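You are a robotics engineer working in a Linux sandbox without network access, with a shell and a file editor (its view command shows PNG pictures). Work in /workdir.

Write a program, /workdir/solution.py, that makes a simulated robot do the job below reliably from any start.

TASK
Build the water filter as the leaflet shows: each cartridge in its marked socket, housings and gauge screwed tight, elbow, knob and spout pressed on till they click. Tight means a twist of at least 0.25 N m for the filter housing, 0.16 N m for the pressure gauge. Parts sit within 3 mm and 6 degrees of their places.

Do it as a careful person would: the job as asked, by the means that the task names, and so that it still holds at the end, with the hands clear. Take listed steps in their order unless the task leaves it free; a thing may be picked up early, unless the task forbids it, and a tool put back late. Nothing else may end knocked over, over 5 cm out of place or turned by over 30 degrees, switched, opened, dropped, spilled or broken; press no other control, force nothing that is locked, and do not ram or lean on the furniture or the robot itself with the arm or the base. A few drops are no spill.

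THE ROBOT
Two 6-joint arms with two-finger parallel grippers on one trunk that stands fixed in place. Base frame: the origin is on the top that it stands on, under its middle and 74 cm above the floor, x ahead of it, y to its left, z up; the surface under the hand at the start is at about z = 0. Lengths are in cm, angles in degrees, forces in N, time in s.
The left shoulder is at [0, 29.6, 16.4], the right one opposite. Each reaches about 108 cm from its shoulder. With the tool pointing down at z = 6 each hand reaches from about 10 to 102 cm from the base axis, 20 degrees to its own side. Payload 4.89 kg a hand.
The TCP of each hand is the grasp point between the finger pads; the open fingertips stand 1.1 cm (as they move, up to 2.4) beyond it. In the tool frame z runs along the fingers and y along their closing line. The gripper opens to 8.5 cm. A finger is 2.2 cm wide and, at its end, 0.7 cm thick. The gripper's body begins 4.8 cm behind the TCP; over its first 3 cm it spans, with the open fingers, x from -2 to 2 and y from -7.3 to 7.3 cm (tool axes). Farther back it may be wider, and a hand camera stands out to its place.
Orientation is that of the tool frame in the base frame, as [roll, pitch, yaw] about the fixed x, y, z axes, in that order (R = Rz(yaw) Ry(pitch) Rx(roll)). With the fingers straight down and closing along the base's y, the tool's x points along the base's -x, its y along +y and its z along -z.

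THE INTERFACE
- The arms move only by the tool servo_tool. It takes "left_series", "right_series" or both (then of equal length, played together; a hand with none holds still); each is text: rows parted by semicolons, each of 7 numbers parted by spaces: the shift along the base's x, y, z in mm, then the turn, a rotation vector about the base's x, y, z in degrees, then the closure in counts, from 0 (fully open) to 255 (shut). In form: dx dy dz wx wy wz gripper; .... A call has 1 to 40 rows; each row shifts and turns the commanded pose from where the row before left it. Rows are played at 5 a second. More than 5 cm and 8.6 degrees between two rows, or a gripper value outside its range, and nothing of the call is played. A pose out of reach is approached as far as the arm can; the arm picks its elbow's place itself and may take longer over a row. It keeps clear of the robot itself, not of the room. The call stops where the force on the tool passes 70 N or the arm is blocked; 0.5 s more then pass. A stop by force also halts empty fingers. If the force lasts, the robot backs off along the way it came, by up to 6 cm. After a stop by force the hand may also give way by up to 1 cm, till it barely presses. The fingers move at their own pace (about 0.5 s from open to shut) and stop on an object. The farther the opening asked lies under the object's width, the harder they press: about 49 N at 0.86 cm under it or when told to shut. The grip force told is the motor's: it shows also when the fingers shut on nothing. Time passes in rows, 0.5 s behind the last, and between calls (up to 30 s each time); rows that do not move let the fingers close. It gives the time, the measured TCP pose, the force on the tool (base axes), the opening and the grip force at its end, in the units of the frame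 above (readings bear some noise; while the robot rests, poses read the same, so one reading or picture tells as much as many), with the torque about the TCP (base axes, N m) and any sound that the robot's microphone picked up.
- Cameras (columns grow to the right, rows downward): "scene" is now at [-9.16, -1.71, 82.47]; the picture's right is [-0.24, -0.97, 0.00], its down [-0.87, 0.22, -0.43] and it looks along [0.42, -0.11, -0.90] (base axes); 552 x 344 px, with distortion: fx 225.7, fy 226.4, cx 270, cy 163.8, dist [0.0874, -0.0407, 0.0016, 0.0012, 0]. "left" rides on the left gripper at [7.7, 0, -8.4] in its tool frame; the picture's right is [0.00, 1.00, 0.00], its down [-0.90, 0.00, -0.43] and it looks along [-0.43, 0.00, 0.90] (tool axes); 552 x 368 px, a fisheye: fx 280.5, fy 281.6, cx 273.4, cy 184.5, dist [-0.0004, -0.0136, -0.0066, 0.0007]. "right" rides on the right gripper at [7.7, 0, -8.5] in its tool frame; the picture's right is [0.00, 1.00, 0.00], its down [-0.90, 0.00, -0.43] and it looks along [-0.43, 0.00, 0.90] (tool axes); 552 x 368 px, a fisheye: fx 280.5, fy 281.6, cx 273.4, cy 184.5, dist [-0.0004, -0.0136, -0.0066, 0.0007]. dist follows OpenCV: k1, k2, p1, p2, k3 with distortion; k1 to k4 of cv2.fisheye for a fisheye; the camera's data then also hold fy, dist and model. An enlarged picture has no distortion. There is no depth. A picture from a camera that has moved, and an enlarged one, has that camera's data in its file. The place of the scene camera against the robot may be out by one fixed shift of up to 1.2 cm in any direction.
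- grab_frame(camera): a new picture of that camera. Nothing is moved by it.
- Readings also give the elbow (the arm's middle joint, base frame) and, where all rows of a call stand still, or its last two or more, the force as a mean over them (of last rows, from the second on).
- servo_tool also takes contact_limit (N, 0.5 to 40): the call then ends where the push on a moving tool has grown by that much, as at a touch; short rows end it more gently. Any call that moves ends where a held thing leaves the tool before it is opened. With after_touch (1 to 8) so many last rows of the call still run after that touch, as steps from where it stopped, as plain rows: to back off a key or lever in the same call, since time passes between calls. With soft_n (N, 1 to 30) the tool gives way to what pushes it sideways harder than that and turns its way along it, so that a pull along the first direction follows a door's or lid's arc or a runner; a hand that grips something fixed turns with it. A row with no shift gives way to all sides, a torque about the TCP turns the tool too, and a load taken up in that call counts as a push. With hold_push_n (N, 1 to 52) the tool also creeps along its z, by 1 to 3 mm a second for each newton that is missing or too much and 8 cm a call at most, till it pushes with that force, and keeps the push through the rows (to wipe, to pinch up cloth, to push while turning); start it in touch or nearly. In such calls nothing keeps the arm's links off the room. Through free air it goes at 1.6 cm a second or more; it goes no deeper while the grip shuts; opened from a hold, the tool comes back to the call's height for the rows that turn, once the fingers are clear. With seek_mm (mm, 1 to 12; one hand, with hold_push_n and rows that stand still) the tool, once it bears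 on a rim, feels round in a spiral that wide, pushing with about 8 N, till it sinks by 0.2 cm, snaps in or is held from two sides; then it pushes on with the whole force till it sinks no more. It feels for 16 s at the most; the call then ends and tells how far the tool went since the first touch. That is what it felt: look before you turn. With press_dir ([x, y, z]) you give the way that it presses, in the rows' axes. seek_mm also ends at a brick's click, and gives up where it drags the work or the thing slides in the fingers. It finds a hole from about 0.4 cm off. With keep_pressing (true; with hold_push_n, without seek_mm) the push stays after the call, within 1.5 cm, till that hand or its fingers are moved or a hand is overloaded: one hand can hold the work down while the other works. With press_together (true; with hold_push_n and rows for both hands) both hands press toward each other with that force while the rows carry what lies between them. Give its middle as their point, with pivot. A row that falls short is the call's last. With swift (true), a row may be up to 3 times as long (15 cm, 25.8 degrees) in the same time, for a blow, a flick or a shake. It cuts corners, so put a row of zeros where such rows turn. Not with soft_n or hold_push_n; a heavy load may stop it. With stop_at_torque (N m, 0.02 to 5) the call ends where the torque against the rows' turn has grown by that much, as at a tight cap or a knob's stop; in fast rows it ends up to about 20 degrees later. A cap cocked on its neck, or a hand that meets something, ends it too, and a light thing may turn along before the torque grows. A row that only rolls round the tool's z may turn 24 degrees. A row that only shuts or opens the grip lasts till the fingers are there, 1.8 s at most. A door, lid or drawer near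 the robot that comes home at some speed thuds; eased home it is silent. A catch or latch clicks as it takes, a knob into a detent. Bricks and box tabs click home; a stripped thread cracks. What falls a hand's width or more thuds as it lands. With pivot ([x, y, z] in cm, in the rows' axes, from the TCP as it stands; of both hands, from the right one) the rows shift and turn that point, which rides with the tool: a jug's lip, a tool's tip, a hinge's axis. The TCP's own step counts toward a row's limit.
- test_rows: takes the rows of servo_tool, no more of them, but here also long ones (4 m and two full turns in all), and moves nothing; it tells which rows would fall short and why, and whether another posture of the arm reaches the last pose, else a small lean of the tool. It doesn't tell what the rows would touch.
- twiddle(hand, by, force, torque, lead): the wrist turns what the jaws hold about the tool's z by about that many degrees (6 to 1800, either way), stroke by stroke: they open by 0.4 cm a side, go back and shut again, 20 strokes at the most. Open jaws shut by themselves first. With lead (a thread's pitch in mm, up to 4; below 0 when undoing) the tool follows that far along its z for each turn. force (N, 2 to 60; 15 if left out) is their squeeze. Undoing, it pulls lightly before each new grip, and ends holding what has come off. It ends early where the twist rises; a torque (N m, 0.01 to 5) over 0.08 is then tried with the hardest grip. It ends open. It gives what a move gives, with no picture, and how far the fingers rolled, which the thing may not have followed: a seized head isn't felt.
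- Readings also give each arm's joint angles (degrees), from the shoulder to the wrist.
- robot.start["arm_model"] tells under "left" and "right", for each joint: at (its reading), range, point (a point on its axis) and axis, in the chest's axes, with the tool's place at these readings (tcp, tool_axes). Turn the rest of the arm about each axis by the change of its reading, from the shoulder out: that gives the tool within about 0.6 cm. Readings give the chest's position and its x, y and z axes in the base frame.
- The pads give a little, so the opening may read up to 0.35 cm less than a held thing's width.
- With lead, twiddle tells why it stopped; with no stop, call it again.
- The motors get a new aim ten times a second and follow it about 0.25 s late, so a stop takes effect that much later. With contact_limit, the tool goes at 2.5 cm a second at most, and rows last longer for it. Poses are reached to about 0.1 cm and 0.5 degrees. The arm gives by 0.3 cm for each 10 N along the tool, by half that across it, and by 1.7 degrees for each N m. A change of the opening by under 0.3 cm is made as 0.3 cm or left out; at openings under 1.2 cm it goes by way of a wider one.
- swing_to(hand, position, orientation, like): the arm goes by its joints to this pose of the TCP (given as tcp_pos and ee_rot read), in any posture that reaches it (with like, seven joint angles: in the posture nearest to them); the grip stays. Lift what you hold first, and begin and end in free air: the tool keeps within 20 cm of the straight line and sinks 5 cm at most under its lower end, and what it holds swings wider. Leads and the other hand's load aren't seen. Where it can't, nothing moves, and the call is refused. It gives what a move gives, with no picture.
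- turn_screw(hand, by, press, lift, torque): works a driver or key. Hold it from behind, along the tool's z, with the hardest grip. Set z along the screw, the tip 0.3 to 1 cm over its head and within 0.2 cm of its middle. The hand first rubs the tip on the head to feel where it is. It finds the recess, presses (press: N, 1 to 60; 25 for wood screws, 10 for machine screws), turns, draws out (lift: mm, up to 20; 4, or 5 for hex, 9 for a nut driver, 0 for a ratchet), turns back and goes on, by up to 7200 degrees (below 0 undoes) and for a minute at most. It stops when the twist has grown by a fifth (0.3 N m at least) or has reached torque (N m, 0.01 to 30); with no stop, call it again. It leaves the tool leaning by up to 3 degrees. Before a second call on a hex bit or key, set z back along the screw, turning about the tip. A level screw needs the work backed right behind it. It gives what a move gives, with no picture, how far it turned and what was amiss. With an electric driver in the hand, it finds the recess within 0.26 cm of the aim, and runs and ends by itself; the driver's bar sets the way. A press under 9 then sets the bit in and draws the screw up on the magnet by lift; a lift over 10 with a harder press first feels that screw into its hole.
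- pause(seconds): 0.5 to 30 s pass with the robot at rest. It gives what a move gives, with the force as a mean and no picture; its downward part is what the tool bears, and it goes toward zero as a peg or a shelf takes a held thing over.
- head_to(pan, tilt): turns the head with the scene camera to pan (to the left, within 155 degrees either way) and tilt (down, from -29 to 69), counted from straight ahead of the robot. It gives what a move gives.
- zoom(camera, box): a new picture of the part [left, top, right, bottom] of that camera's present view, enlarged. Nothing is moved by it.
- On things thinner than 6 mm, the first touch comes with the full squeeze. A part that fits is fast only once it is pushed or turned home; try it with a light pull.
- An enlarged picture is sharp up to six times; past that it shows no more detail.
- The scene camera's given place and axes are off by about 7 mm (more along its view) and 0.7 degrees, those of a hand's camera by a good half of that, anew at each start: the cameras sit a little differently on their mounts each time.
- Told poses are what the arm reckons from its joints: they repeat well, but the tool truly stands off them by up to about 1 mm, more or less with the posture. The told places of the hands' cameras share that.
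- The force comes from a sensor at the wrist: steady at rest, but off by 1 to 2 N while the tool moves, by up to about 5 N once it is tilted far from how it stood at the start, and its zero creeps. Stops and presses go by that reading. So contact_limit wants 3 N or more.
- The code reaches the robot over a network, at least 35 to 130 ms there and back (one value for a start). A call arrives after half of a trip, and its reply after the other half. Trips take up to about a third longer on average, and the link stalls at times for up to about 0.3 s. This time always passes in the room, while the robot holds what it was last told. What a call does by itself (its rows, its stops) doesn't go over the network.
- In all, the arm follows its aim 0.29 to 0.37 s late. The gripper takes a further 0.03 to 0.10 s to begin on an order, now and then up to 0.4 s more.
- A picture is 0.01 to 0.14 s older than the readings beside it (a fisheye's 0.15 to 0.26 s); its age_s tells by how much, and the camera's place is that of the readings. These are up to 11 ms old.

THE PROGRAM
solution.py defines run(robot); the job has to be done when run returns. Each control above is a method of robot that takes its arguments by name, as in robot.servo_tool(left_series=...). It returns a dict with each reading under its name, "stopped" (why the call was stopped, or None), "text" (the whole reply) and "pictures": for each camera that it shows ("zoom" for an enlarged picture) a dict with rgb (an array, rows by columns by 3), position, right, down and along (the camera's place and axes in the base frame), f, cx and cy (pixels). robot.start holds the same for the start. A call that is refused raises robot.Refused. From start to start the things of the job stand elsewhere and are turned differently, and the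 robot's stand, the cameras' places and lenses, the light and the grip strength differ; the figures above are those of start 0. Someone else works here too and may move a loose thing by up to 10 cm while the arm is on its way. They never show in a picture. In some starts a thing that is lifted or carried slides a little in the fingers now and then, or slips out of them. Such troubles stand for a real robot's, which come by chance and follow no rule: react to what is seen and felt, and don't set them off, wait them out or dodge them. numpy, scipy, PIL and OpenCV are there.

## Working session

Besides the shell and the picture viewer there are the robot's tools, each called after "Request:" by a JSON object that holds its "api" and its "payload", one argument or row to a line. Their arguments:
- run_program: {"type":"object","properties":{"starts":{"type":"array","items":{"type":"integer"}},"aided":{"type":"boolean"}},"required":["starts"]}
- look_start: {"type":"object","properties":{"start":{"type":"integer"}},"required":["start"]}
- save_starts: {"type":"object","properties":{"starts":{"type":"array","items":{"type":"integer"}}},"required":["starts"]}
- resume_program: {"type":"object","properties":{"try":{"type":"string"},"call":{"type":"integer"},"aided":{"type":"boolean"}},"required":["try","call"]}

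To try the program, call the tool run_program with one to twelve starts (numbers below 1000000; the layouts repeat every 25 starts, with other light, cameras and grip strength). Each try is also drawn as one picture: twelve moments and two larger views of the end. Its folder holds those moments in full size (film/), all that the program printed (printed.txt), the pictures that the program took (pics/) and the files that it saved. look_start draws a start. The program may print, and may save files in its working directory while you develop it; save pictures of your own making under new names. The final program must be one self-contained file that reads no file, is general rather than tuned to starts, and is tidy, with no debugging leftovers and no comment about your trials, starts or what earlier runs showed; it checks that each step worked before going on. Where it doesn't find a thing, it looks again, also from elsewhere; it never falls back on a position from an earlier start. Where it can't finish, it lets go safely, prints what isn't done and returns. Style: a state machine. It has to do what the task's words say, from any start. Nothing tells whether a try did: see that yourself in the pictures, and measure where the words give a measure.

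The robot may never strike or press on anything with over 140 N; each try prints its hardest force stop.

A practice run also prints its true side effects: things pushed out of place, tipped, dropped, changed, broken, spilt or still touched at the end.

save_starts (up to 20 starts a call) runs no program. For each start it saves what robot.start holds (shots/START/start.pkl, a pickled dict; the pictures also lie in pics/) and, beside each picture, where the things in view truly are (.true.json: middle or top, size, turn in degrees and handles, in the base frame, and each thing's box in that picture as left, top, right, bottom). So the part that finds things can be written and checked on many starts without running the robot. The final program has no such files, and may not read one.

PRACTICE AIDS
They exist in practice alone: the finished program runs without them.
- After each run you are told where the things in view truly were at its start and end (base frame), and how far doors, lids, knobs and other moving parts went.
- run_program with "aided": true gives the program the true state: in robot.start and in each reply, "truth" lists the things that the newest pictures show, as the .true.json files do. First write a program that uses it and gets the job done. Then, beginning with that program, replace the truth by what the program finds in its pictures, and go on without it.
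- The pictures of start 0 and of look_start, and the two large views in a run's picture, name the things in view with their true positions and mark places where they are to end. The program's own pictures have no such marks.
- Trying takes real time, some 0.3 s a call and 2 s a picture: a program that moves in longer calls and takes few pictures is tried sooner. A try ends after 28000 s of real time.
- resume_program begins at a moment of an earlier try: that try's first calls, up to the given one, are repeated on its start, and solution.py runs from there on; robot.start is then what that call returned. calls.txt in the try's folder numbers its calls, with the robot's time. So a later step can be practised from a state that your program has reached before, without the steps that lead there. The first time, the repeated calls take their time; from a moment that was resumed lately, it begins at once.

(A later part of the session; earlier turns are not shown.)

```bash
cd /workdir && cat src/d_motion.py
```

```text
# ----------------------------------------------------------------------------
# Moving: the controls in terms of poses, and paths that keep clear of everything
# ----------------------------------------------------------------------------
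OPEN = 8.5
TRAVEL_FLOOR = 9.5  # nothing of a travelling hand or its load comes within TRAVEL_ROOM of this height
TRAVEL_ROOM = 2.0
PARKS = [np.array([swing, -5.0, 90.0, 85.0, 90.0, 0.0]) for swing in (-70, -115, -162)]
POLE = (np.array([[0, 0, 1], [-10, 0, 11], [0.9, 0, 11], [-9, 0, 83]], float),
        np.array([[0, 0, 7], [6, 0, 11], [-12.2, 0, 76.4], [-9, 0, 84]], float), np.array([5.5, 3.2, 2.2, 9.0]))
SELF_PAIRS = np.array([(i, j) for j, first in enumerate((5, 5, 5, 6, 9, 9, 10)) for i in range(first, 14)]).T
ARMS_APART = np.full((14, 14), 3.0)
ARMS_APART[9:, 9:], ARMS_APART[10:, 10:] = 0.0, -99.0  # the grippers are kept apart by their finer model


class Setback(Exception):
    """A step didn't come out as it should."""


class Rig:
    """The robot with its latest readings, what it holds and what stands round it."""

    def __init__(self, robot):
        self.robot = robot
        self.readings = dict(robot.start)
        self.arms = {hand: Arm(hand, robot.start) for hand in HANDS}
        self.closure = {hand: 0 for hand in HANDS}
        self.load = {hand: None for hand in HANDS}  # the thing held and its pose in the tool frame
        self.things = []
        self.random = np.random.default_rng(1)

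    # --- readings ---
    def note(self, reply):
        self.readings.update(reply)
        return reply

    def tool(self, hand):
        turn = Rotation.from_euler("xyz", self.readings[hand + "_ee_rot"], degrees=True)
        return pose(self.readings[hand + "_tcp_pos"], turn.as_matrix())

    def joints(self, hand):
        return np.delete(np.array(self.readings[hand + "_joint angles"], float), 2)

    def gap(self, hand):
        return self.readings[hand + "_finger_gap"]

    def force(self, hand):
        return np.array(self.readings[hand + "_force"], float)

    def torque(self, hand):
        return np.array(self.readings[hand + "_ft_torque"], float)

    # --- plain moves ---
    def rows(self, hand, poses):
        steps = [difference(A, B) for A, B in zip([self.tool(hand), *poses], poses)]
        text = ";".join(" ".join(f"{v:.3f}" for v in (*shift * 10, *turn)) + f" {self.closure[hand]}" for shift, turn in steps)
        return {hand + "_series": text}

    def play(self, hand, poses, **options):
        """Runs through the poses. Gives the last reply."""
        for first in range(0, len(poses), 40):
            reply = self.note(self.robot.servo_tool(**self.rows(hand, poses[first:first + 40]), **options))
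            if self.load[hand]:
                thing, grip = self.load[hand]
                thing.T = self.tool(hand) @ grip
            if reply["stopped"] or "out of reach" in reply["text"]:
                break
        return reply

    def line(self, hand, goal, step=2.0, **options):
        """Moves straight to a pose, by so many cm a row."""
        shift, turn = difference(self.tool(hand), goal)
        count = int(max(norm(shift) / step, norm(turn) / 8)) + 1
        return self.play(hand, between(self.tool(hand), goal, count), **options)

    def stand(self, hand, count=1, **options):
        return self.play(hand, [self.tool(hand)] * count, **options)

    def settle(self, hand, goal):
        """Works off what is left of the way to a pose in free air."""
        for _ in range(3):
            shift, turn = difference(self.tool(hand), goal)
            if norm(shift) < 0.04 and norm(turn) < 0.3:
                break
            self.line(hand, goal)

    def ease(self, hand, unloaded=0.0, keep=0.0):
        """Takes the strain out of the arm, but for a push of so many N, so that it doesn't spring when it lets go."""
        for _ in range(3):
            T, strain = self.tool(hand), self.force(hand) - unloaded - keep * EZ
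            if norm(strain) < 2.0:
                break
            give = 0.015 * (strain + T[:3, 2] * (strain @ T[:3, 2]))
            self.play(hand, [turned(shifted(T, give), self.torque(hand) * 1.2)])

    def jaws(self, hand, gap):
        self.closure[hand] = int(np.clip(round(255 * (1 - gap / OPEN)), 0, 255))
        return self.stand(hand)

    # --- room to move ---
    def balls(self, gap, load):
        balls = hand_balls(round(gap, 1))
        if load:
            skin = apply(load[1], load[0].shape.skin)
            balls = np.vstack([balls, np.column_stack([skin, np.full(len(skin), 0.1)])])
        return balls

    def room_for(self, points, radii, skip=(), floor=0.0):
        """The least gap between sets of balls [m, n, 3] and the things or the table."""
        gaps = points[..., 2] - floor - radii
        radii = np.broadcast_to(radii, gaps.shape)
        held = [load[0] for load in self.load.values() if load]
        for thing in self.things:
            if thing not in skip and thing not in held:
                near = np.linalg.norm(points - thing.centre, axis=-1) - radii < thing.shape.reach + 3
                if near.any():
                    gaps[near] = np.minimum(gaps[near], thing.distance(points[near]) - radii[near])
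        return gaps.min(-1)

    def arm_is_clear(self, hand, Q, other):
        """Whether the arm's links keep off the robot, the table and the things at joints Q [m, 6]."""
        arm = self.arms[hand]
        a, b, r = arm.links(Q)
        i, j = SELF_PAIRS
        clear = arm.allows(Q) & (segment_gaps(a[:, i], b[:, i], a[:, j], b[:, j]) - r[i] - r[j] > 3.7).all(1)
        clear &= (segment_gaps(a[:, 3:, None], b[:, 3:, None], POLE[0], POLE[1]) - r[3:, None] - POLE[2] > 2).all((1, 2))
        c, d, _ = self.arms[OTHER[hand]].links(other)
        gaps = segment_gaps(a[:, :, None], b[:, :, None], c[..., None, :, :], d[..., None, :, :]) - r[:, None] - r
        clear &= (gaps > ARMS_APART).all((1, 2))
        shares = np.linspace(0, 1, 7)[:, None, None, None]
        points = (a[:, 3:9] + shares * (b - a)[:, 3:9]).transpose(1, 0, 2, 3).reshape(len(Q), -1, 3)
        clear &= self.room_for(points, np.tile(r[3:9], 7)) > 2
        ahead = b[..., 0] + np.maximum(b[..., 2] - 52, 0)  # a wall stands ahead, with a shelf high up
        return clear & (np.abs(b[..., 1]).max(1) < 105) & (ahead.max(1) < 72) & (b[..., 0].min(1) > -60)

    def room(self, hand, Q, gap=None, load="held", skip=(), floor=0.0, other=None):
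        """How far the hand with its load stays off everything at joints Q [m, 6]; -inf where the arm can't be.

        The other arm counts as it stands, or as parked at the joints given."""
        Q = np.atleast_2d(Q)
        load = self.load[hand] if load == "held" else load
        room = np.full(len(Q), -np.inf)
        good = np.flatnonzero(np.isfinite(Q).all(1))
        if len(good):
            good = good[self.arm_is_clear(hand, Q[good], self.joints(OTHER[hand]) if other is None else other)]
        if len(good):
            balls = self.balls(self.gap(hand) if gap is None else gap, load)
            T = self.arms[hand].tool(Q[good])
            points = balls[:, :3] @ T[:, :3, :3].transpose(0, 2, 1) + T[:, None, :3, 3]
            room[good] = self.room_for(points, balls[:, 3], (*skip, load and load[0]), floor)
            if other is None:
                theirs = self.balls(self.gap(OTHER[hand]), None if self.holds(OTHER[hand], skip) else self.load[OTHER[hand]])
                spots = apply(self.tool(OTHER[hand]), theirs[:, :3])
                for k, mine in zip(good, points):
                    if norm(mine.mean(0) - spots.mean(0)) < 32:
                        room[k] = min(room[k], (cdist(mine, spots) - balls[:, 3:] - theirs[:, 3]).min())
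        return room

    def holds(self, hand, things):
        return bool(self.load[hand]) and self.load[hand][0] in things

    # --- free paths ---
    def joint_path(self, hand, goal):
        """Corners of a clear path in joint space from the present joints, or None."""
        start = self.joints(hand)
        ends = np.array([start, goal])
        needed = min(TRAVEL_ROOM, self.room(hand, ends).clip(0.4).min() - 0.2)
        floor = TRAVEL_FLOOR
        while floor > 0 and (self.room(hand, ends, floor=floor) < np.minimum(needed, self.room(hand, ends))).any():
            floor -= 1.0

        def free(a, b):
            """The share of the way from a to b that is clear."""
            shares = np.linspace(0, 1, int(np.abs((b - a) * [1, 1, 0.8, 0.5, 0.4, 0.25]).max() / 1.5) + 2)[1:]
            Q = a + shares[:, None] * (b - a)
            bad = (self.room(hand, Q, floor=max(floor, 0)) < needed) & (np.abs(Q - start).max(1) > 2.5)
            return 1.0 if not bad.any() else max(0.0, shares[bad.argmax()] - 2 * shares[0])

        def branch(tree, k):
            return [] if k is None else branch(tree, tree[k][1]) + [tree[k][0]]

        def grow(tree, toward, most):
            k = int(np.argmin([norm((q - toward) * [1, 1, 0.8, 0.5, 0.4, 0.25]) for q, _ in tree]))
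            q = tree[k][0]
            toward = q + (toward - q) * min(1.0, most / (np.abs(toward - q).max() + 1e-9))
            share = free(q, toward)
            if share > 0.1:
                tree.append((q + share * (toward - q), k))
            return share

        if free(start, goal) == 1:
            return [start, goal]
        trees = [(start, None)], [(goal, None)]
        for attempt in range(300):
            mine, theirs = trees[::1 if attempt % 2 else -1]
            share = self.random.random()
            aim = start + share * (goal - start) + self.random.normal(size=6) * (12 + attempt / 5) - [0, 12, 15, 27, 0, 0]
            if grow(mine, aim, 40) > 0.1 and grow(theirs, mine[-1][0], 999) == 1:
                path = branch(trees[0], len(trees[0]) - 1) + branch(trees[1], len(trees[1]) - 1)[::-1][1:]
                short = [path[0]]
                while len(path) > 1:
                    path = path[next(k for k in range(len(path) - 1, 0, -1) if k == 1 or free(path[0], path[k]) == 1):]
                    short.append(path[0])
                return short
        return None

    def path_poses(self, hand, corners):
        """Rows along a joint path, gentle at each corner."""
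        poses = []
        for a, b in zip(corners, corners[1:]):
            T = self.arms[hand].tool(np.linspace(a, b, 61))
            steps = [max(norm(shift) / 4.2, norm(turn) / 7.5) for shift, turn in map(difference, T, T[1:])]
            length = np.concatenate([[0], np.cumsum(np.maximum(steps, np.abs(b - a).max() / 600))])
            count = int(length[-1]) + 1
            marks = np.append(np.linspace(0, length[-1], 2 * count + 1)[1::2], length[-1])
            poses += list(self.arms[hand].tool(a + np.interp(marks, length, np.linspace(0, 1, 61))[:, None] * (b - a)))
        return poses

    def make_way(self, hand, Q, farther=0):
        """Parks the other arm as far out as it takes for this one to stand at all the joints Q."""
        if farther or not np.isfinite(self.room(hand, Q)).all():
            if not self.load[OTHER[hand]]:
                parks = [park for park in PARKS[farther:] if np.isfinite(self.room(hand, Q, other=park)).all()]
                self.travel(OTHER[hand], (parks or PARKS[-1:])[0], polite=True)

    def travel(self, hand, goal, polite=False):
        """Takes the hand to a pose, or the arm to six joint angles, by a clear path."""
        target = goal if goal.ndim == 2 else self.arms[hand].tool(goal)
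        joints = self.arms[hand].solve(target)
        if not self.room(hand, joints, other=PARKS[-1])[0] > 0:
            raise Setback(f"the {hand} hand has no room where it is to go")
        for attempt in range(3):
            if np.abs(joints - self.joints(hand)).max() < 0.3:
                return
            if not polite:
                self.make_way(hand, joints, attempt)
            corners = self.joint_path(hand, joints) if self.room(hand, joints)[0] > 0 else None
            if corners:
                reply = self.play(hand, self.path_poses(hand, corners)[:-1] + [target])
                if reply["stopped"]:
                    raise Setback(f"the {hand} hand was stopped on its way: {reply['stopped']}")
                if norm(difference(self.tool(hand), target)[0]) < 0.5:
                    return
        raise Setback(f"the {hand} arm finds no way")
```

```bash
cd /workdir && cat src/e_views.py src/f_match.py
```

```text
# ----------------------------------------------------------------------------
# Seeing: the hands' cameras and their enlarged pictures
# ----------------------------------------------------------------------------
def sight_line(azimuth, slant):
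    """A direction that leans by so many degrees from straight down."""
    return heading(azimuth) * np.sin(np.radians(slant)) - EZ * np.cos(np.radians(slant))


SIGHTS = np.array([-EZ] + [sight_line(azimuth, slant) for slant in (12, 24, 36, 48, 62) for azimuth in range(0, 360, 30)])


def camera_pose(picture):
    return frame(picture["position"], picture["along"], picture["down"])


class Camera:
    """A hand's camera. Its error is the correction of its told place, in the tool frame."""

    def __init__(self, rig, hand):
        self.rig, self.hand = rig, hand
        self.lens = rig.robot.start["pictures"][hand]
        self.place = inv(rig.tool(hand)) @ camera_pose(self.lens)
        self.error = np.eye(4)
        raised = twist([0, 0, 0, -11, 0, 0]) @ inv(self.place)  # the fingers fill the picture's lower part
        self.aims = np.array([[frame((0, 0, 0), sight, heading(yaw)) @ raised for yaw in range(0, 360, 30)] for sight in SIGHTS])

    def vantage(self, point, distance, wanted, yaw=None, skip=()):
        """The cost and the joints of the best posture that shows a point from about the wanted side, or None."""
        rig, hand = self.rig, self.hand
        eyes = point - distance * SIGHTS
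        T = self.aims.copy()
        T[..., :3, 3] += eyes[:, None]
        Q = rig.arms[hand].solve(T)
        cost = np.degrees(np.arccos(np.clip(SIGHTS @ unit(wanted), -1, 1)))[:, None] + np.abs(Q - rig.joints(hand)).sum(-1) / 40
        if yaw is not None:
            cost += np.abs(wrap(np.arange(0, 360, 30) - yaw)) / 4
        line = point - np.linspace(4, distance, 24)[:, None] * SIGHTS[:, None]
        cost[rig.room_for(line, 0.0, skip, floor=-9) < 0.8] += 60
        order = np.argsort(cost, axis=None)[:np.isfinite(cost).sum()]
        other = rig.joints(OTHER[hand]) if rig.load[OTHER[hand]] else PARKS[-1]
        for first in range(0, len(order), 24):
            batch = np.unravel_index(order[first:first + 24], cost.shape)
            a, b, r = rig.arms[hand].links(Q[batch])
            good = rig.room(hand, Q[batch], other=other) > 2.5
            ends = eyes[batch[0], None] + 6 * SIGHTS[batch[0], None], point - 3 * SIGHTS[batch[0], None]
            good &= (segment_gaps(*ends, a[:, :8], b[:, :8]) - r[:8] > 1.5).all(1)
            good &= (segment_gaps(*ends, POLE[0], POLE[1]) - POLE[2] > 1.5).all(1)
            if rig.load[OTHER[hand]]:
                good &= rig.room(hand, Q[batch]) > 2.5
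            if good.any():
                return cost[batch][good.argmax()], Q[batch][good.argmax()]
        return None

    def view(self, point, size):
        """An enlarged picture of a square of this size round a point."""
        x, y, z = local = apply(inv(self.rig.tool(self.hand) @ self.error @ self.place), point)
        lens, off_axis = self.lens, np.arctan2(np.hypot(x, y), z)
        height, width = lens["rgb"].shape[:2]
        middle = np.array([lens["cx"], lens["cy"]]) + lens["f"] * off_axis * unit([x, y])
        half = min(max(lens["f"] * np.arctan(size / 2 / norm(local)), 40), height / 2 - 1)
        middle = np.clip(middle, half, [width - half, height - half])
        box = [int(v) for v in (*(middle - half), *(middle - half + int(2 * half)))]
        return View(self.rig.note(self.rig.robot.zoom(camera=self.hand, box=box))["pictures"]["zoom"], self)


class View:
    """A picture without distortion, and how the robot stood when it was taken."""

    def __init__(self, picture, camera):
        rig = camera.rig
        self.camera, self.rgb = camera, picture["rgb"]
        self.f, self.middle = picture["f"], np.array([picture["cx"], picture["cy"]])
        self.tools = {hand: rig.tool(hand) for hand in HANDS}
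        self.gaps = {hand: rig.gap(hand) for hand in HANDS}
        self.links = {hand: rig.arms[hand].links(rig.joints(hand)) for hand in HANDS}
        self.told = inv(self.tools[camera.hand]) @ camera_pose(picture)

    @property
    def T(self):
        return self.tools[self.camera.hand] @ self.camera.error @ self.told

    def logs(self):
        return cv2.GaussianBlur(np.log(self.rgb.astype(np.float32) + 20), (0, 0), 1.0)

    def colours(self):
        """The look of each pixel, as in MATERIALS but not yet set against the table."""
        red, green, blue = cv2.GaussianBlur(self.logs, (0, 0), 1.2).transpose(2, 0, 1)
        busy = cv2.blur((self.edge_distance.min(0) == 0).astype(np.float32), (11, 11))
        return np.dstack([(red + green + blue) / 3, red - green, blue - green, busy])

    def edge_distance(self):
        """For eight directions, how many pixels away the nearest edge of that direction is."""
        dx, dy = (cv2.Sobel(self.logs, -1, *order) / 8 for order in ((1, 0), (0, 1)))
        strength = np.hypot(dx, dy)
        level = 4000 * np.clip(2.2 * np.median(strength.max(2)), 0.012, 0.02)
        edges = cv2.Canny(*[(4000 * d).astype(np.int16) for d in (dx, dy)], level, 1.6 * level, L2gradient=True) > 0
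        dx, dy = (np.take_along_axis(d, strength.argmax(2)[..., None], 2)[..., 0] for d in (dx, dy))
        direction = np.arctan2(dx, -dy) * 8 / np.pi
        free = [~(edges & (np.abs((direction - k + 4) % 8 - 4) < 1.1)) for k in range(8)]
        return np.array([cv2.distanceTransform(f.astype(np.uint8), cv2.DIST_L2, 3).clip(0, 255) for f in free], np.uint8)

    def pixels(self, local):
        """Where points in the camera's frame show."""
        return local[..., :2] / np.maximum(local[..., 2:], 0.5) * self.f + self.middle

    def rays(self, pixels):
        return unit(np.column_stack([(pixels - self.middle) / self.f, np.ones(len(pixels))])) @ self.T[:3, :3].T

    def expect(self, things):
        """Works out how far the camera sees in each direction before it meets the robot or one of these things."""
        eye, self.range = self.T[:3, 3], np.full((self.rgb.shape[0] // 4, self.rgb.shape[1] // 4), 999.0)
        rays = self.rays(np.mgrid[:self.range.shape[1], :self.range.shape[0]].T.reshape(-1, 2) * 4 + 1.5)
        depth = self.range.reshape(-1)
        solids = [(thing.shape, thing.T) for thing in things]
        capsules = list(zip(*POLE))
        for hand in HANDS:
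            solids.append((hand_shape(round(self.gaps[hand], 1)), self.tools[hand]))
            capsules += list(zip(*self.links[hand]))[:7 if hand == self.camera.hand else 11]
        for a, b, radius in capsules:
            for centre in np.linspace(a, b, int(2 * norm(b - a) / radius) + 2) - eye:
                ahead = rays @ centre
                covered = (ahead > 0) & (centre @ centre - ahead ** 2 < (1.2 * radius + 0.4) ** 2)
                depth[covered] = np.minimum(depth[covered], norm(centre) - radius)
        for shape, T in solids:
            centre = apply(T, shape.centre) - eye
            near = np.flatnonzero(centre @ centre - np.maximum(rays @ centre, 0) ** 2 < shape.reach ** 2)
            if len(near):
                depth[near] = np.minimum(depth[near], shape.cast(apply(inv(T), eye), rays[near] @ T[:3, :3])[0])
        self.range = np.pad(ndimage.minimum_filter(self.range, 3)[1:-1, 1:-1], 1)

    def shows(self, local):
        """The pixels (row, column) of points in the camera's frame, and whether they are in plain view."""
        u = self.pixels(local) + 0.5
        row, column = (u[..., k].clip(0, 4 * self.range.shape[1 - k] - 1).astype(int) for k in (1, 0))
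        far = np.sqrt((local * local).sum(-1))
        return row, column, (far < self.range[row >> 2, column >> 2] + 0.9) & (local[..., 2] > 2)


# ----------------------------------------------------------------------------
# Finding: shapes are matched to the edges and colours of views, then fitted to the edges
# ----------------------------------------------------------------------------
# Poses are in the base frame or, where a holder is named, in that hand's tool frame.
def to_camera(view, holder):
    return inv(view.T) @ view.tools[holder] if holder else inv(view.T)


def mean_of(values, counted):
    return (values * counted).sum(1) / (counted.sum(1) + 1e-6)


def likeness(shape, poses, views, tolerance, holder=None, stride=1):
    """How well the shape, at each of the poses, explains the views: 0 to 1."""
    total, weight = np.zeros((2, len(poses)))
    for view in views:
        C = to_camera(view, holder)
        centres = apply(C, poses[:, :3, :3] @ shape.centre + poses[:, :3, 3])
        size = np.array(view.rgb.shape[1::-1]) / 2
        reach = 0.5 * shape.reach * view.f / np.maximum(centres[:, 2:], 1)
        inside = np.flatnonzero((np.abs(view.pixels(centres) - size) < size + reach).all(1) & (centres[:, 2] > 4))
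        local = (C @ poses[inside]).astype(np.float32)
        directions = (-(centres[inside, None].astype(np.float32) @ local[:, :3, :3])[:, 0] @ DIRECTIONS.T).argmax(1)
        for direction in np.unique(directions):
            chosen = directions == direction
            R, shift = local[chosen, :3, :3].transpose(0, 2, 1), local[chosen, None, :3, 3]
            points, tangents, spots, materials = (part[::stride] for part in shape.probes(direction))
            points, tangents = points @ R + shift, tangents @ R
            row, column, seen = view.shows(points)
            along = tangents[..., :2] * points[..., 2:] - points[..., :2] * tangents[..., 2:]
            bins = np.rint(np.arctan2(along[..., 1], along[..., 0]) * 8 / np.pi).astype(int) % 8
            off = view.edge_distance[bins, row, column] / (1.5 + tolerance * view.f / np.maximum(points[..., 2], 1))
            edges, share = mean_of(np.maximum(1 - off * off, 0), seen), seen.mean(1) ** (1 if holder else 3)
            row, column, seen = view.shows(spots @ R + shift)
            odd = (view.colours[row, column] - view.camera.table - LOOKS[materials]) / SPREADS[materials]
            colours = mean_of(1 / (1 + ((odd * odd).sum(-1) / 8) ** 2), seen)
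            total[inside[chosen]] += share * edges * colours
            weight[inside[chosen]] += share
    return total / (weight + min(0.2, 2 / shape.reach))


def jiggled(shape, poses, spread, count, random):
    """Each pose, and copies of it that are shifted and turned about the shape's centre at random."""
    six = random.normal(size=(len(poses), count, 6)) * spread
    six[:, 0] = 0
    R = Rotation.from_rotvec(six[..., 3:].reshape(-1, 3), degrees=True).as_matrix().reshape(-1, count, 3, 3)
    new = np.repeat(poses[:, None], count, 1)
    centres = new[..., :3, :3] @ shape.centre + new[..., :3, 3] + six[..., :3]
    new[..., :3, :3] = R @ new[..., :3, :3]
    new[..., :3, 3] = centres - new[..., :3, :3] @ shape.centre
    return new


def distinct(shape, poses, scores, apart, count):
    """The best poses that lie so far apart or face another way."""
    order = np.argsort(-scores)[:60 * count]
    marks = np.hstack([poses[order, :3, :3] @ shape.centre + poses[order, :3, 3],
                       poses[order, :3, 2] * apart, poses[order, :3, 0] * apart * (not shape.round)])
    kept, left = [], np.ones(len(order), bool)
    while left.any() and len(kept) < count:
        kept.append(order[left.argmax()])
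        left &= np.linalg.norm(marks - marks[left.argmax()], axis=1) > apart
    return poses[kept]


def search(shape, poses, views, tolerance, spread, count, holder=None):
    """Homes in from guesses that are good to a tolerance. Gives the best poses that differ."""
    random = np.random.default_rng(0)
    if len(poses) > 2000:
        poses = poses[np.argsort(-likeness(shape, poses, views, tolerance, holder, stride=4))[:2000 + len(poses) // 50]]
    poses = distinct(shape, poses, likeness(shape, poses, views, tolerance, holder), 1.5 * tolerance, 8 * count)
    for level, keep in ((0.7, 6), (0.5, 4), (0.35, 3), (0.25, 2), (0.15, 1.5), (0.1, 1)):
        tries = jiggled(shape, poses, level * np.asarray(spread), 50, random)
        scores = likeness(shape, tries.reshape(-1, 4, 4), views, level * tolerance, holder).reshape(len(poses), -1)
        poses = distinct(shape, tries[np.arange(len(poses)), scores.argmax(1)], scores.max(1), tolerance, int(keep * count))
    return poses


def edge_points(shape, T, view, radius, holder):
    """Outline points of the shape, and for each the plane through the eye in which the picture has its edge."""
    C = to_camera(view, holder) @ T
    points, tangents, weights = shape.edges(inv(C)[:3, 3], 160 + 24 * shape.reach)
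    seen = view.shows(apply(C, points))[2]
    points, tangents, weights, whole = points[seen], tangents[seen], weights[seen], weights.sum()
    if len(points) < 8:
        return points[:0], points[:0], weights[:0]
    u = view.pixels(apply(C, points))
    along = unit(view.pixels(apply(C, points + 0.01 * tangents)) - u)
    normal = along[:, ::-1] * [1, -1]
    reach = 2 + radius * view.f / apply(C, shape.centre)[2]
    steps = np.arange(-int(reach) - 1.5, int(reach) + 1.6, 0.5)
    profile = 0
    for aside in (-2, 0, 2):
        grid = (u[:, None] + steps[:, None] * normal[:, None] + aside * along[:, None]).astype(np.float32)
        profile += cv2.remap(view.logs, grid, None, cv2.INTER_LINEAR, borderMode=cv2.BORDER_REPLICATE) / 3
    slope = np.linalg.norm(profile[:, 2:] - profile[:, :-2], axis=2)
    before, peak, after, steps = slope[:, :-2], slope[:, 1:-1], slope[:, 2:], steps[2:-2]
    merit = np.sqrt(peak.clip(0, 0.15)) * np.exp(-(steps / reach) ** 2) * ((peak >= before) & (peak > after) & (peak > 0.015))
    best = np.arange(len(u)), merit.argmax(1)
    offset = steps[best[1]] + 0.25 * ((before - after) / np.minimum(before - 2 * peak + after, -1e-6))[best].clip(-1, 1)
    found = u + offset[:, None] * normal
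    planes = unit(np.column_stack([normal * view.f, ((view.middle - found) * normal).sum(1)]))
    return points, planes, weights / whole * (merit[best] > 0) * (peak[best] / 0.06).clip(0, 1)


def fit(shape, T, views, slack, radius=0.3, holder=None, calibrate=False, starts=None):
    """Fits the pose to the edges in the views. The slack tells how far (cm, degrees) it may be off in each way.

    With calibrate, the error of the views' camera is fitted too; starts are each view's own first poses."""
    first, camera = T, views[0].camera
    slack = np.concatenate([slack, [0.5] * 6 if calibrate else [1e-6] * 6])
    while radius > 0.04:
        found = [edge_points(shape, own, view, radius, holder) for view, own in zip(views, starts or [T] * len(views))]
        for scale in (9.0, 9.0, 3.0, 1.0, 1.0) if starts else (2.0, 1.0, 1.0):
            centre = apply(T, shape.centre)
            away = np.concatenate([centre - apply(first, shape.centre), difference(first, T)[1],
                                   *difference(np.eye(4), camera.error if calibrate else np.eye(4))])
            stiffness, pull = np.diag(slack ** -2.0), -away / slack ** 2
            for view, (points, planes, weights) in zip(views, found):
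                C, world = to_camera(view, holder), apply(T, points)
                local = apply(C, world)
                miss, push = (local * planes).sum(1), planes @ C[:3, :3]
                mount = camera.error @ view.told
                back, lever = -planes @ mount[:3, :3].T, apply(mount, local) - camera.error[:3, 3]
                J = np.hstack([push, np.radians(np.cross(world - centre, push)), back, np.radians(np.cross(lever, back))])
                noise = 0.02 + 0.3 * local[:, 2] / view.f
                weights = 20 * weights / noise ** 2 / (1 + (miss / (scale * (noise + radius / 4))) ** 2)
                stiffness, pull = stiffness + J.T @ (J * weights[:, None]), pull - J.T @ (weights * miss)
            step = np.linalg.solve(stiffness, pull)
            T = shifted(turned(T, step[3:6], centre), step[:3])
            if calibrate:
                camera.error = shifted(turned(camera.error, step[9:]), step[6:9])
        radius, starts = radius * 0.62, None
    return T


def support(things, spots):
    """The height of what lies under spots [n, 2]: the table, or the flat of one of the things."""
    height = np.zeros(len(spots))
    for thing in things:
        local = apply(inv(thing.T), np.column_stack([spots, 0 * height]))
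        if thing.kind in FLATS:
            inside = (np.abs(local[:, :2]) < thing.shape.boxes[0][1][:2]).all(1)
            height[inside] = FLATS[thing.kind]
    return height


def find(kind, views, spots, things, count=1, tumbled=False):
    """The likeliest poses of a thing that rests at one of the spots, with their likeness, best first."""
    shape = SHAPES[kind]
    tolerance = min(0.45 + 0.09 * shape.reach, 1.8)
    grid = tolerance * 1.1
    spots = np.unique(np.round(spots / grid), axis=0) * grid
    places = np.column_stack([spots, support(things, spots)])
    for thing in things:
        places = places[thing.distance(places + 0.2 * EZ) > 0]
    poses = []
    for R in RESTS[kind][:None if tumbled else USUAL_RESTS.get(kind, 1)]:
        steps = 1 if shape.round and abs(R[2, 2]) > 0.99 else int(4 * shape.reach / tolerance) + 4
        for yaw in np.arange(steps) * 360 / steps:
            T = pose((0, 0, 0), rot([0, 0, yaw]) @ R)
            T[:3, 3] = -np.append(apply(T, shape.centre)[:2], apply(T, shape.skin)[:, 2].min())
            poses.append(np.repeat(T[None], len(places), 0))
            poses[-1][:, :3, 3] += places
    turn = np.degrees(tolerance / shape.reach)
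    loose = 0.0 if kind in FLATS or kind == "leaflet" else 1.0
    spread = [tolerance, tolerance, 0.5 * loose, 0.2 * turn * loose, 0.2 * turn * loose, turn]
    poses = search(shape, np.vstack(poses), views, tolerance, spread, count + 3)
    slack = [1, 1, 0.02 + 0.3 * loose, 0.1 + 3 * loose, 0.1 + 3 * loose, 5]
    poses = np.array([fit(shape, T, showing(views, apply(T, shape.centre), shape.reach), slack, 0.15) for T in poses])
    scores = likeness(shape, poses, views, 0.06 + 0.01 * shape.reach)
    return [(scores[k], poses[k]) for k in np.argsort(-scores)]


def showing(views, point, reach):
    """The views whose pictures take in some of what lies within reach of a point."""
    def margin(view):
        local = apply(inv(view.T), point)
        size = np.array(view.rgb.shape[1::-1]) / 2
        return (size - np.abs(view.pixels(local) - size)).min() * max(local[2], 0.5) / view.f

    return [view for view in views if margin(view) > -reach / 2] or views[:1]
```

```bash
cd /workdir && cat dev/x0.py dev/x1.py dev/x2.py dev/x3.py dev/build.sh dev/last.sh
```

```text
import pickle
KINDS={'filter base':'base','rubber gasket':'gasket','sediment cartridge':'sediment','carbon cartridge':'carbon','mineral cartridge':'mineral','filter housing':'housing','mesh strainer':'strainer','inlet elbow':'elbow','pressure gauge':'gauge','tap knob':'knob','swan-neck spout':'spout','water filter leaflet':'leaflet','gasket rest':'rest','fittings board':'board'}
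def from_truth(t,flip=False):
    k=KINDS[t['name']]; c=np.array(t['centre'],float); y=t['yaw']+180*flip
    if k=='leaflet': return Thing(k,pose(c*[1,1,0],rot([0,0,y])))
    if t['tilt']<45: return Thing(k,pose([c[0],c[1],t['foot_top_z'][0]],rot([0,0,y])))
    if k=='housing': T=frame(c,heading(y),EZ); return Thing(k,T@pose([0,0,-5.35]))
    if k=='elbow': T=frame(c,heading(y-90),-EZ)@twist([0,0,0,0,0,6.5]); return Thing(k,T@pose([-.8,0,-1.5]))
    if k=='spout': T=frame(c,heading(y-90)-.075*EZ,EZ)@twist([0,0,0,0,0,-3]); return Thing(k,T@pose([-2.05,0,-4.95]))
def info(rig,h,tag='',r=None):
    l=rig.readings; extra=''
    if r is not None:
        extra=[x[:230] for x in r['text'].split('\n') if not x.startswith(('time:','left_','right_','chest','head pan','left joints','right joints'))]
    print(tag,'t',l['time'],l[h+'_tcp_pos'],l[h+'_ee_rot'],'F',l[h+'_force'],'T',l[h+'_ft_torque'],'gap',l[h+'_finger_gap'],l[h+'_grasp_force'],extra or '')
def down(p,yaw): return pose(p,rot([0,0,yaw])@FLIP)
def resumed(robot,start):
    s=pickle.load(open(f'/workdir/shots/{start}/start.pkl','rb')); now=dict(robot.start); r=robot.pause(seconds=.5)
    s.update({k:v for k,v in r.items() if k!='pictures'}); s['pictures']={}; s['truth']=[]
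    for c in ('scene','left','right'):
        r=robot.grab_frame(camera=c); s['pictures'].update(r['pictures']); s['truth']+=r['truth']
    robot.start=s
def setup(robot):
    rig=Rig(robot); seen=set()
    for t in robot.start['truth']:
        if tuple(t['centre']) not in seen and t['name'] in KINDS: seen.add(tuple(t['centre'])); rig.things.append(from_truth(t))
    if 'left' in robot.start.get('pictures',{}) and 'right' in robot.start['pictures']: rig.cams={h:Camera(rig,h) for h in HANDS}
    return rig
def get(rig,kind): return sorted([t for t in rig.things if t.kind==kind],key=lambda t:-t.T[0,3])
def snap(rig,h,p,size,show=None):
    v=rig.cams[h].view(p,size); return v
def truth(rig,name,near=None,cam='scene',rad=5):
    r=rig.robot.grab_frame(camera=cam)
    out=[t for t in r['truth'] if any(n in t['name'] for n in name.split()) and (near is None or norm((np.array(t['centre'])-near)[:2])<rad)]
    print('   truth',[(t['name'].split()[-1],t['centre'],t['yaw'],t['tilt'],t['foot_top_z']) for t in out]); return out
def best_yaw(rig,h,p,yaws,gap,skip=()):
    Ts=np.array([down(p,y) for y in yaws]); Q=rig.arms[h].solve(Ts); r=rig.room(h,Q,gap=gap,skip=skip,other=PARKS[-1])
    return yaws[int(np.argmax(r.clip(max=1)-np.nan_to_num(np.abs(Q[:,5]))/1000))]
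def watch(rig,h,p,dist=26,elev=35):
    """Puts the other camera where it sees a point from the side."""
    c=[]
    for az in range(0,360,15):
        s=heading(az)*np.cos(np.radians(elev))-EZ*np.sin(np.radians(elev))
        T=rig.cams[h].aim(p,dist,s,az+180); q=rig.arms[h].solve(T)
        if rig.room(h,q)[0]>2: c.append((abs(wrap(az-(90 if h=='right' else -90))),az,T))
    if c: rig.travel(h,min(c,key=lambda x:x[:2])[2])
    elif elev<70: watch(rig,h,p,dist+4,elev+8)

PARKED=PARKS[0]
_play=Rig.play
def play(self,hand,poses,**o):
    a=self.tool(hand); r=_play(self,hand,poses,**o); e=self.tool(hand)[:3,3]-poses[-1][:3,3]
    if norm(e)>.25 and not o: print('!! off',e.round(2),'from',a[:3,3].round(2),'goal',poses[-1][:3,3].round(2),len(poses)); info(self,hand,'  ',r)
    return r
Rig.play=play
import traceback
class attempt:
    def __enter__(s): pass
    def __exit__(s,t,e,tb):
        if t: print('FAIL',repr(e),[f.lineno for f in traceback.extract_tb(tb)]); return True
def run(robot):
    rig=setup(robot); L,R='left','right'; base=get(rig,'base')[0]; by=yaw_of(base.T[:3,0])
    rig.travel(L,PARKED); h=R
    G=get(rig,'gasket'); ry=yaw_of(G[0].T[:3,0])
    for k,(g,depth,tilt,ask) in enumerate(zip(G,(.7,.6,.7),(0,0,10),(.45,.3,.55))):
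      with attempt():
        p=g.T[:3,3].copy(); y=best_yaw(rig,h,p+[0,0,3],[ry,ry+180],3); s=heading(y+90)*2.6
        z=.5-depth+2.42
        rig.make_way(h,rig.arms[h].solve(down(p+s+[0,0,z],y))); rig.travel(h,down(p+s+[0,0,14],y)); rig.jaws(h,1.6); rig.line(h,down(p+s+[0,0,z],y),step=1)
        r=rig.jaws(h,ask); info(rig,h,'pinch',r)
        rig.load[h]=(g,inv(rig.tool(h))@g.T)
        rig.line(h,down(p+s+[0,0,15],y)); t=truth(rig,'gasket',p,h)
        off=rot([0,0,-y])@(np.array(t[0]['centre'])-rig.tool(h)[:3,3]); off[2]=0
        c=apply(base.T,[*COLLARS[k],0]); y=best_yaw(rig,h,c+[0,0,15],[by+90,by-90,by,by+180],1); s=-rot([0,0,y])@off
        at=lambda zz: turned(down(c+s+[0,0,z+zz],y),np.cross(EZ,-unit(s))*tilt,about=c+s+[0,0,zz])
        rig.travel(h,at(12)); rig.line(h,at(5.3))
        r=rig.line(h,at(4.0),step=.1,contact_limit=3); info(rig,h,'down')
        r=rig.jaws(h,1.6); rig.load[h]=None
        rig.line(h,at(8)); truth(rig,'gasket',c,h); rig.jaws(h,5.05)
        for yy in (y,y+90*(1 if rig.joints(h)[5]>0 else -1)):
            rig.line(h,down(c+[0,0,7.4],yy)); r=rig.line(h,down(c+[0,0,5.0],yy),step=.2,contact_limit=12); info(rig,h,'push',r if 'click' in r['text'] else None)
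            rig.line(h,down(c+[0,0,8],yy)); truth(rig,'gasket',c,h)
        snap(rig,h,c+[0,0,4],10); rig.line(h,down(c+[0,0,14],yy))
    def carry(kind,t,width,tipz,xy,yaws,top):
        p=t.T[:3,3].copy(); z=tipz+fingertip(width); y=best_yaw(rig,h,p+[0,0,z],list(range(0,360,30)),width+1.6)
        rig.make_way(h,rig.arms[h].solve(down(p+[0,0,z],y))); rig.travel(h,down(p+[0,0,max(z+6,14)],y)); rig.jaws(h,width+1.6); rig.line(h,down(p+[0,0,z],y),step=1)
        r=rig.jaws(h,max(0,width-1)); info(rig,h,kind+' grip',r); rig.load[h]=(t,inv(rig.tool(h))@t.T)
        rig.line(h,down(p+[0,0,z+15],y)); rig.stand(h,3); info(rig,h,'lifted'); snap(rig,h,t.centre,12)
        c=apply(base.T,[*xy,0]); y=best_yaw(rig,h,c+[0,0,z+3],[by+a for a in yaws],width,skip=[base])
        at=lambda zz,a=0: down(c+[0,0,z+zz],y+a)
        rig.travel(h,at(15)); rig.line(h,at(top+.5)); r=rig.line(h,at(2),step=.2,contact_limit=4); info(rig,h,'touch, foot %.2f'%(rig.tool(h)[2,3]-z))
        return at,z,c
    def push(z,fs):
        for f in fs:
            r=rig.stand(h,6,hold_push_n=f); info(rig,h,'push %d foot %.2f'%(f,rig.tool(h)[2,3]-z),r)
    def leave(kind,c,w):
        rig.jaws(h,w+1.2); rig.load[h]=None; rig.line(h,shifted(rig.tool(h),[0,0,5])); snap(rig,h,c+[0,0,5],14); truth(rig,kind+' base',c,h,15); rig.line(h,shifted(rig.tool(h),[0,0,9]))
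    with attempt():
        at,z,c=carry('sediment',get(rig,'sediment')[0],3.6,7.5,COLLARS[0],(0,90,180,270),4.5); push(z,(8,20,40)); leave('sediment',c,3.6)
    with attempt():
        t=[t for t in get(rig,'housing') if t.T[2,2]>.9][0]
        at,z,c=carry('housing',t,5.74,8.3,COLLARS[0],(0,90,180,270),5.5); push(z,(8,))
        for k in range(7):
            T=rig.tool(h); r=rig.play(h,[turned(T,[0,0,-10*(i+1)]) for i in range(9)],hold_push_n=10,stop_at_torque=.3); info(rig,h,'turn foot %.2f'%(rig.tool(h)[2,3]-z),r)
            if r['stopped']: break
            rig.jaws(h,6.7); rig.line(h,pose(rig.tool(h)[:3,3],T[:3,:3])); rig.jaws(h,4.7)
        leave('housing',c,5.74)
    with attempt():
        at,z,c=carry('strainer',get(rig,'strainer')[0],1.2,1.6,PORT_IN,(90,270),4.5); push(z,(8,20)); leave('strainer',c,1.2)
    with attempt():
        at,z,c=carry('gauge',get(rig,'gauge')[0],3.8,1.3,PORT_BAR,(90,270),4.7); push(z,(8,))
        for k in range(12):
            T=rig.tool(h); r=rig.play(h,[turned(T,[0,0,-10*(i+1)]) for i in range(4)],hold_push_n=10,stop_at_torque=.2); info(rig,h,'turn foot %.2f'%(rig.tool(h)[2,3]-z),r)
            if r['stopped']: break
            rig.jaws(h,4.7); rig.line(h,pose(rig.tool(h)[:3,3],T[:3,:3])); rig.jaws(h,2.8)
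        leave('gauge',c,3.8)
    with attempt():
        at,z,c=carry('knob',get(rig,'knob')[0],2.8,1.2,PORT_TAP,(90,270),5); push(z,(8,20,35,50)); leave('knob',c,2.8)
def run(robot):
    resumed(robot,0)
    rig=setup(robot); h='right'; base=get(rig,'base')[0]; by=yaw_of(base.T[:3,0])
    rig.closure[h]=136
    def tr(kind,c):
        r=robot.grab_frame(camera=h); t=[t for t in r['truth'] if kind in t['name'] and norm((np.array(t['centre'])-c)[:2])<4][0]; b=[t for t in r['truth'] if 'base' in t['name']][0]
        return t['yaw']-b['yaw'],t['foot_top_z'][0],b['centre'][:2],b['yaw']
    def grab(c,w,z,y0,under):
        rig.jaws(h,w+1); rig.line(h,down(c+[0,0,z],y0)); rig.settle(h,down(c+[0,0,z],y0)); rig.jaws(h,w-under); info(rig,h,'gripped')
    def steps(n,d,kind,c,**o):
        out=[]
        for i in range(n):
            r=rig.play(h,[turned(rig.tool(h),[0,0,-d/2]),turned(rig.tool(h),[0,0,-d])],**o); out.append('%.1f:%.2f%s'%(rig.readings[h+'_ee_rot'][2],rig.torque(h)[2],'!' if 'heard' in r['text'] else ''))
            if rig.torque(h)[2]>lim: break
        print(' '.join(out),rig.force(h),tr(kind,c)); return rig.torque(h)[2]>lim
    with attempt():
        c=get(rig,'gauge')[0].T[:3,3]*[1,1,0]; y0=by-90+30; lim=.3
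        rig.travel(h,down(c+[0,0,18],y0)); print(tr('gauge',c))
        for k in range(14):
            grab(c,3.8,7.6,y0,.3)
            if steps(*((10,3) if k<2 else (6,10)),'gauge',c): break
        rig.jaws(h,5); print(tr('gauge',c)); rig.line(h,down(c+[0,0,22],y0))
    with attempt():
        c=[t for t in get(rig,'housing') if t.T[2,2]>.9][0].T[:3,3]*[1,1,0]; z=13.9; y0=by-90+100; lim=.6
        rig.jaws(h,6.7); rig.travel(h,down(c+[0,0,z+8],y0))
        for k in range(3):
            grab(c,5.74,z,y0,.3); T=rig.tool(h); rig.play(h,[turned(T,[0,0,-10*(i+1)]) for i in range(12)]); info(rig,h,'turned'); print(tr('housing',c))
        for k in range(3):
            grab(c,5.74,z,y0,.3)
            if steps(30,3,'housing',c): break
        rig.jaws(h,6.7); print(tr('housing',c))
def run(robot):
    rig=setup(robot); data=[]; T0=robot.start['truth']
    rig.things.append(Thing('rest',pose([0,0,-30])))
    def shot(h,p,size,tag):
        rig.note(robot.pause(seconds=.5)) if False else None
        v=rig.cams[h].view(p,size)
        data.append(dict(tag=tag,hand=h,jpg=cv2.imencode('.png',v.rgb)[1],f=v.f,middle=v.middle,tools=v.tools,gaps=v.gaps,links=v.links,told=v.told,truth=rig.readings.get('truth'),p=p))
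        for t in rig.readings.get('truth') or []:
            if t['name'] in KINDS and not any(norm(np.array(t['centre'])-x.centre)<3 and x.kind==KINDS[t['name']] for x in rig.things) and 'leaflet' not in t['name']: rig.things.append(from_truth(t))
    def look(hs,p,d,want,size,tag,yaw=None,skip=()):
        with attempt():
            c=[(rig.cams[h].vantage(p,d,want,yaw,skip),h) for h in hs]; c=[(v[0]+8*hs.index(h),v[1],h) for v,h in c if v]
            _,q,h=min(c,key=lambda x:x[0])
            if tag=='survey' and rig.joints(OTHER[h])[0]>-110: rig.travel(OTHER[h],PARKS[1],polite=True)
            rig.travel(h,q); shot(h,p,size,tag)
    base=get(rig,'base')[0]
    for h,s in (('left',1),('right',-1)):
        for k,y in enumerate((62,38,13)):
            for x in (52,28,4)[::1 if k%2==0 else -1]:
                look([h],np.array([x,s*y,0.]),50,-EZ,48,'survey')
        a0=-90*s
        for az,sl,d,yaw in ((0,0,36,0),(0,0,36,180),(a0,30,30,a0+180),(a0+120,30,30,a0+300),(a0-120,30,30,a0+60)):
            look([h],base.centre,d,sight_line(az,sl),30,'cal',yaw,[base])
    for t in sorted([t for t in rig.things if t.kind not in('base','leaflet','rest')],key=lambda t:t.centre[1]):
        h='right' if t.centre[1]<0 else 'left'
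        for az in (0,120): look([h,OTHER[h]],t.centre,24,sight_line(az+t.centre[0]*20,24),2*t.shape.reach+4,'close '+t.kind,None,[t])
    pickle.dump(dict(views=data,start={k:v for k,v in robot.start.items()}),open('views.pkl','wb'))
    print('done',len(data),rig.readings['time'])
#!/bin/bash
# build.sh out extra...
cd /workdir; out=$1; shift
cat src/head.py src/[a-g]_*.py "$@" > $out
#!/bin/bash
d=$(ls -d /workdir/runs/* | tail -1); echo $d; cut -c1-${1:-260} $d/printed.txt; ls $d/pics | grep zoom.png | cut -d_ -f1 | tr '\n' ' '
```

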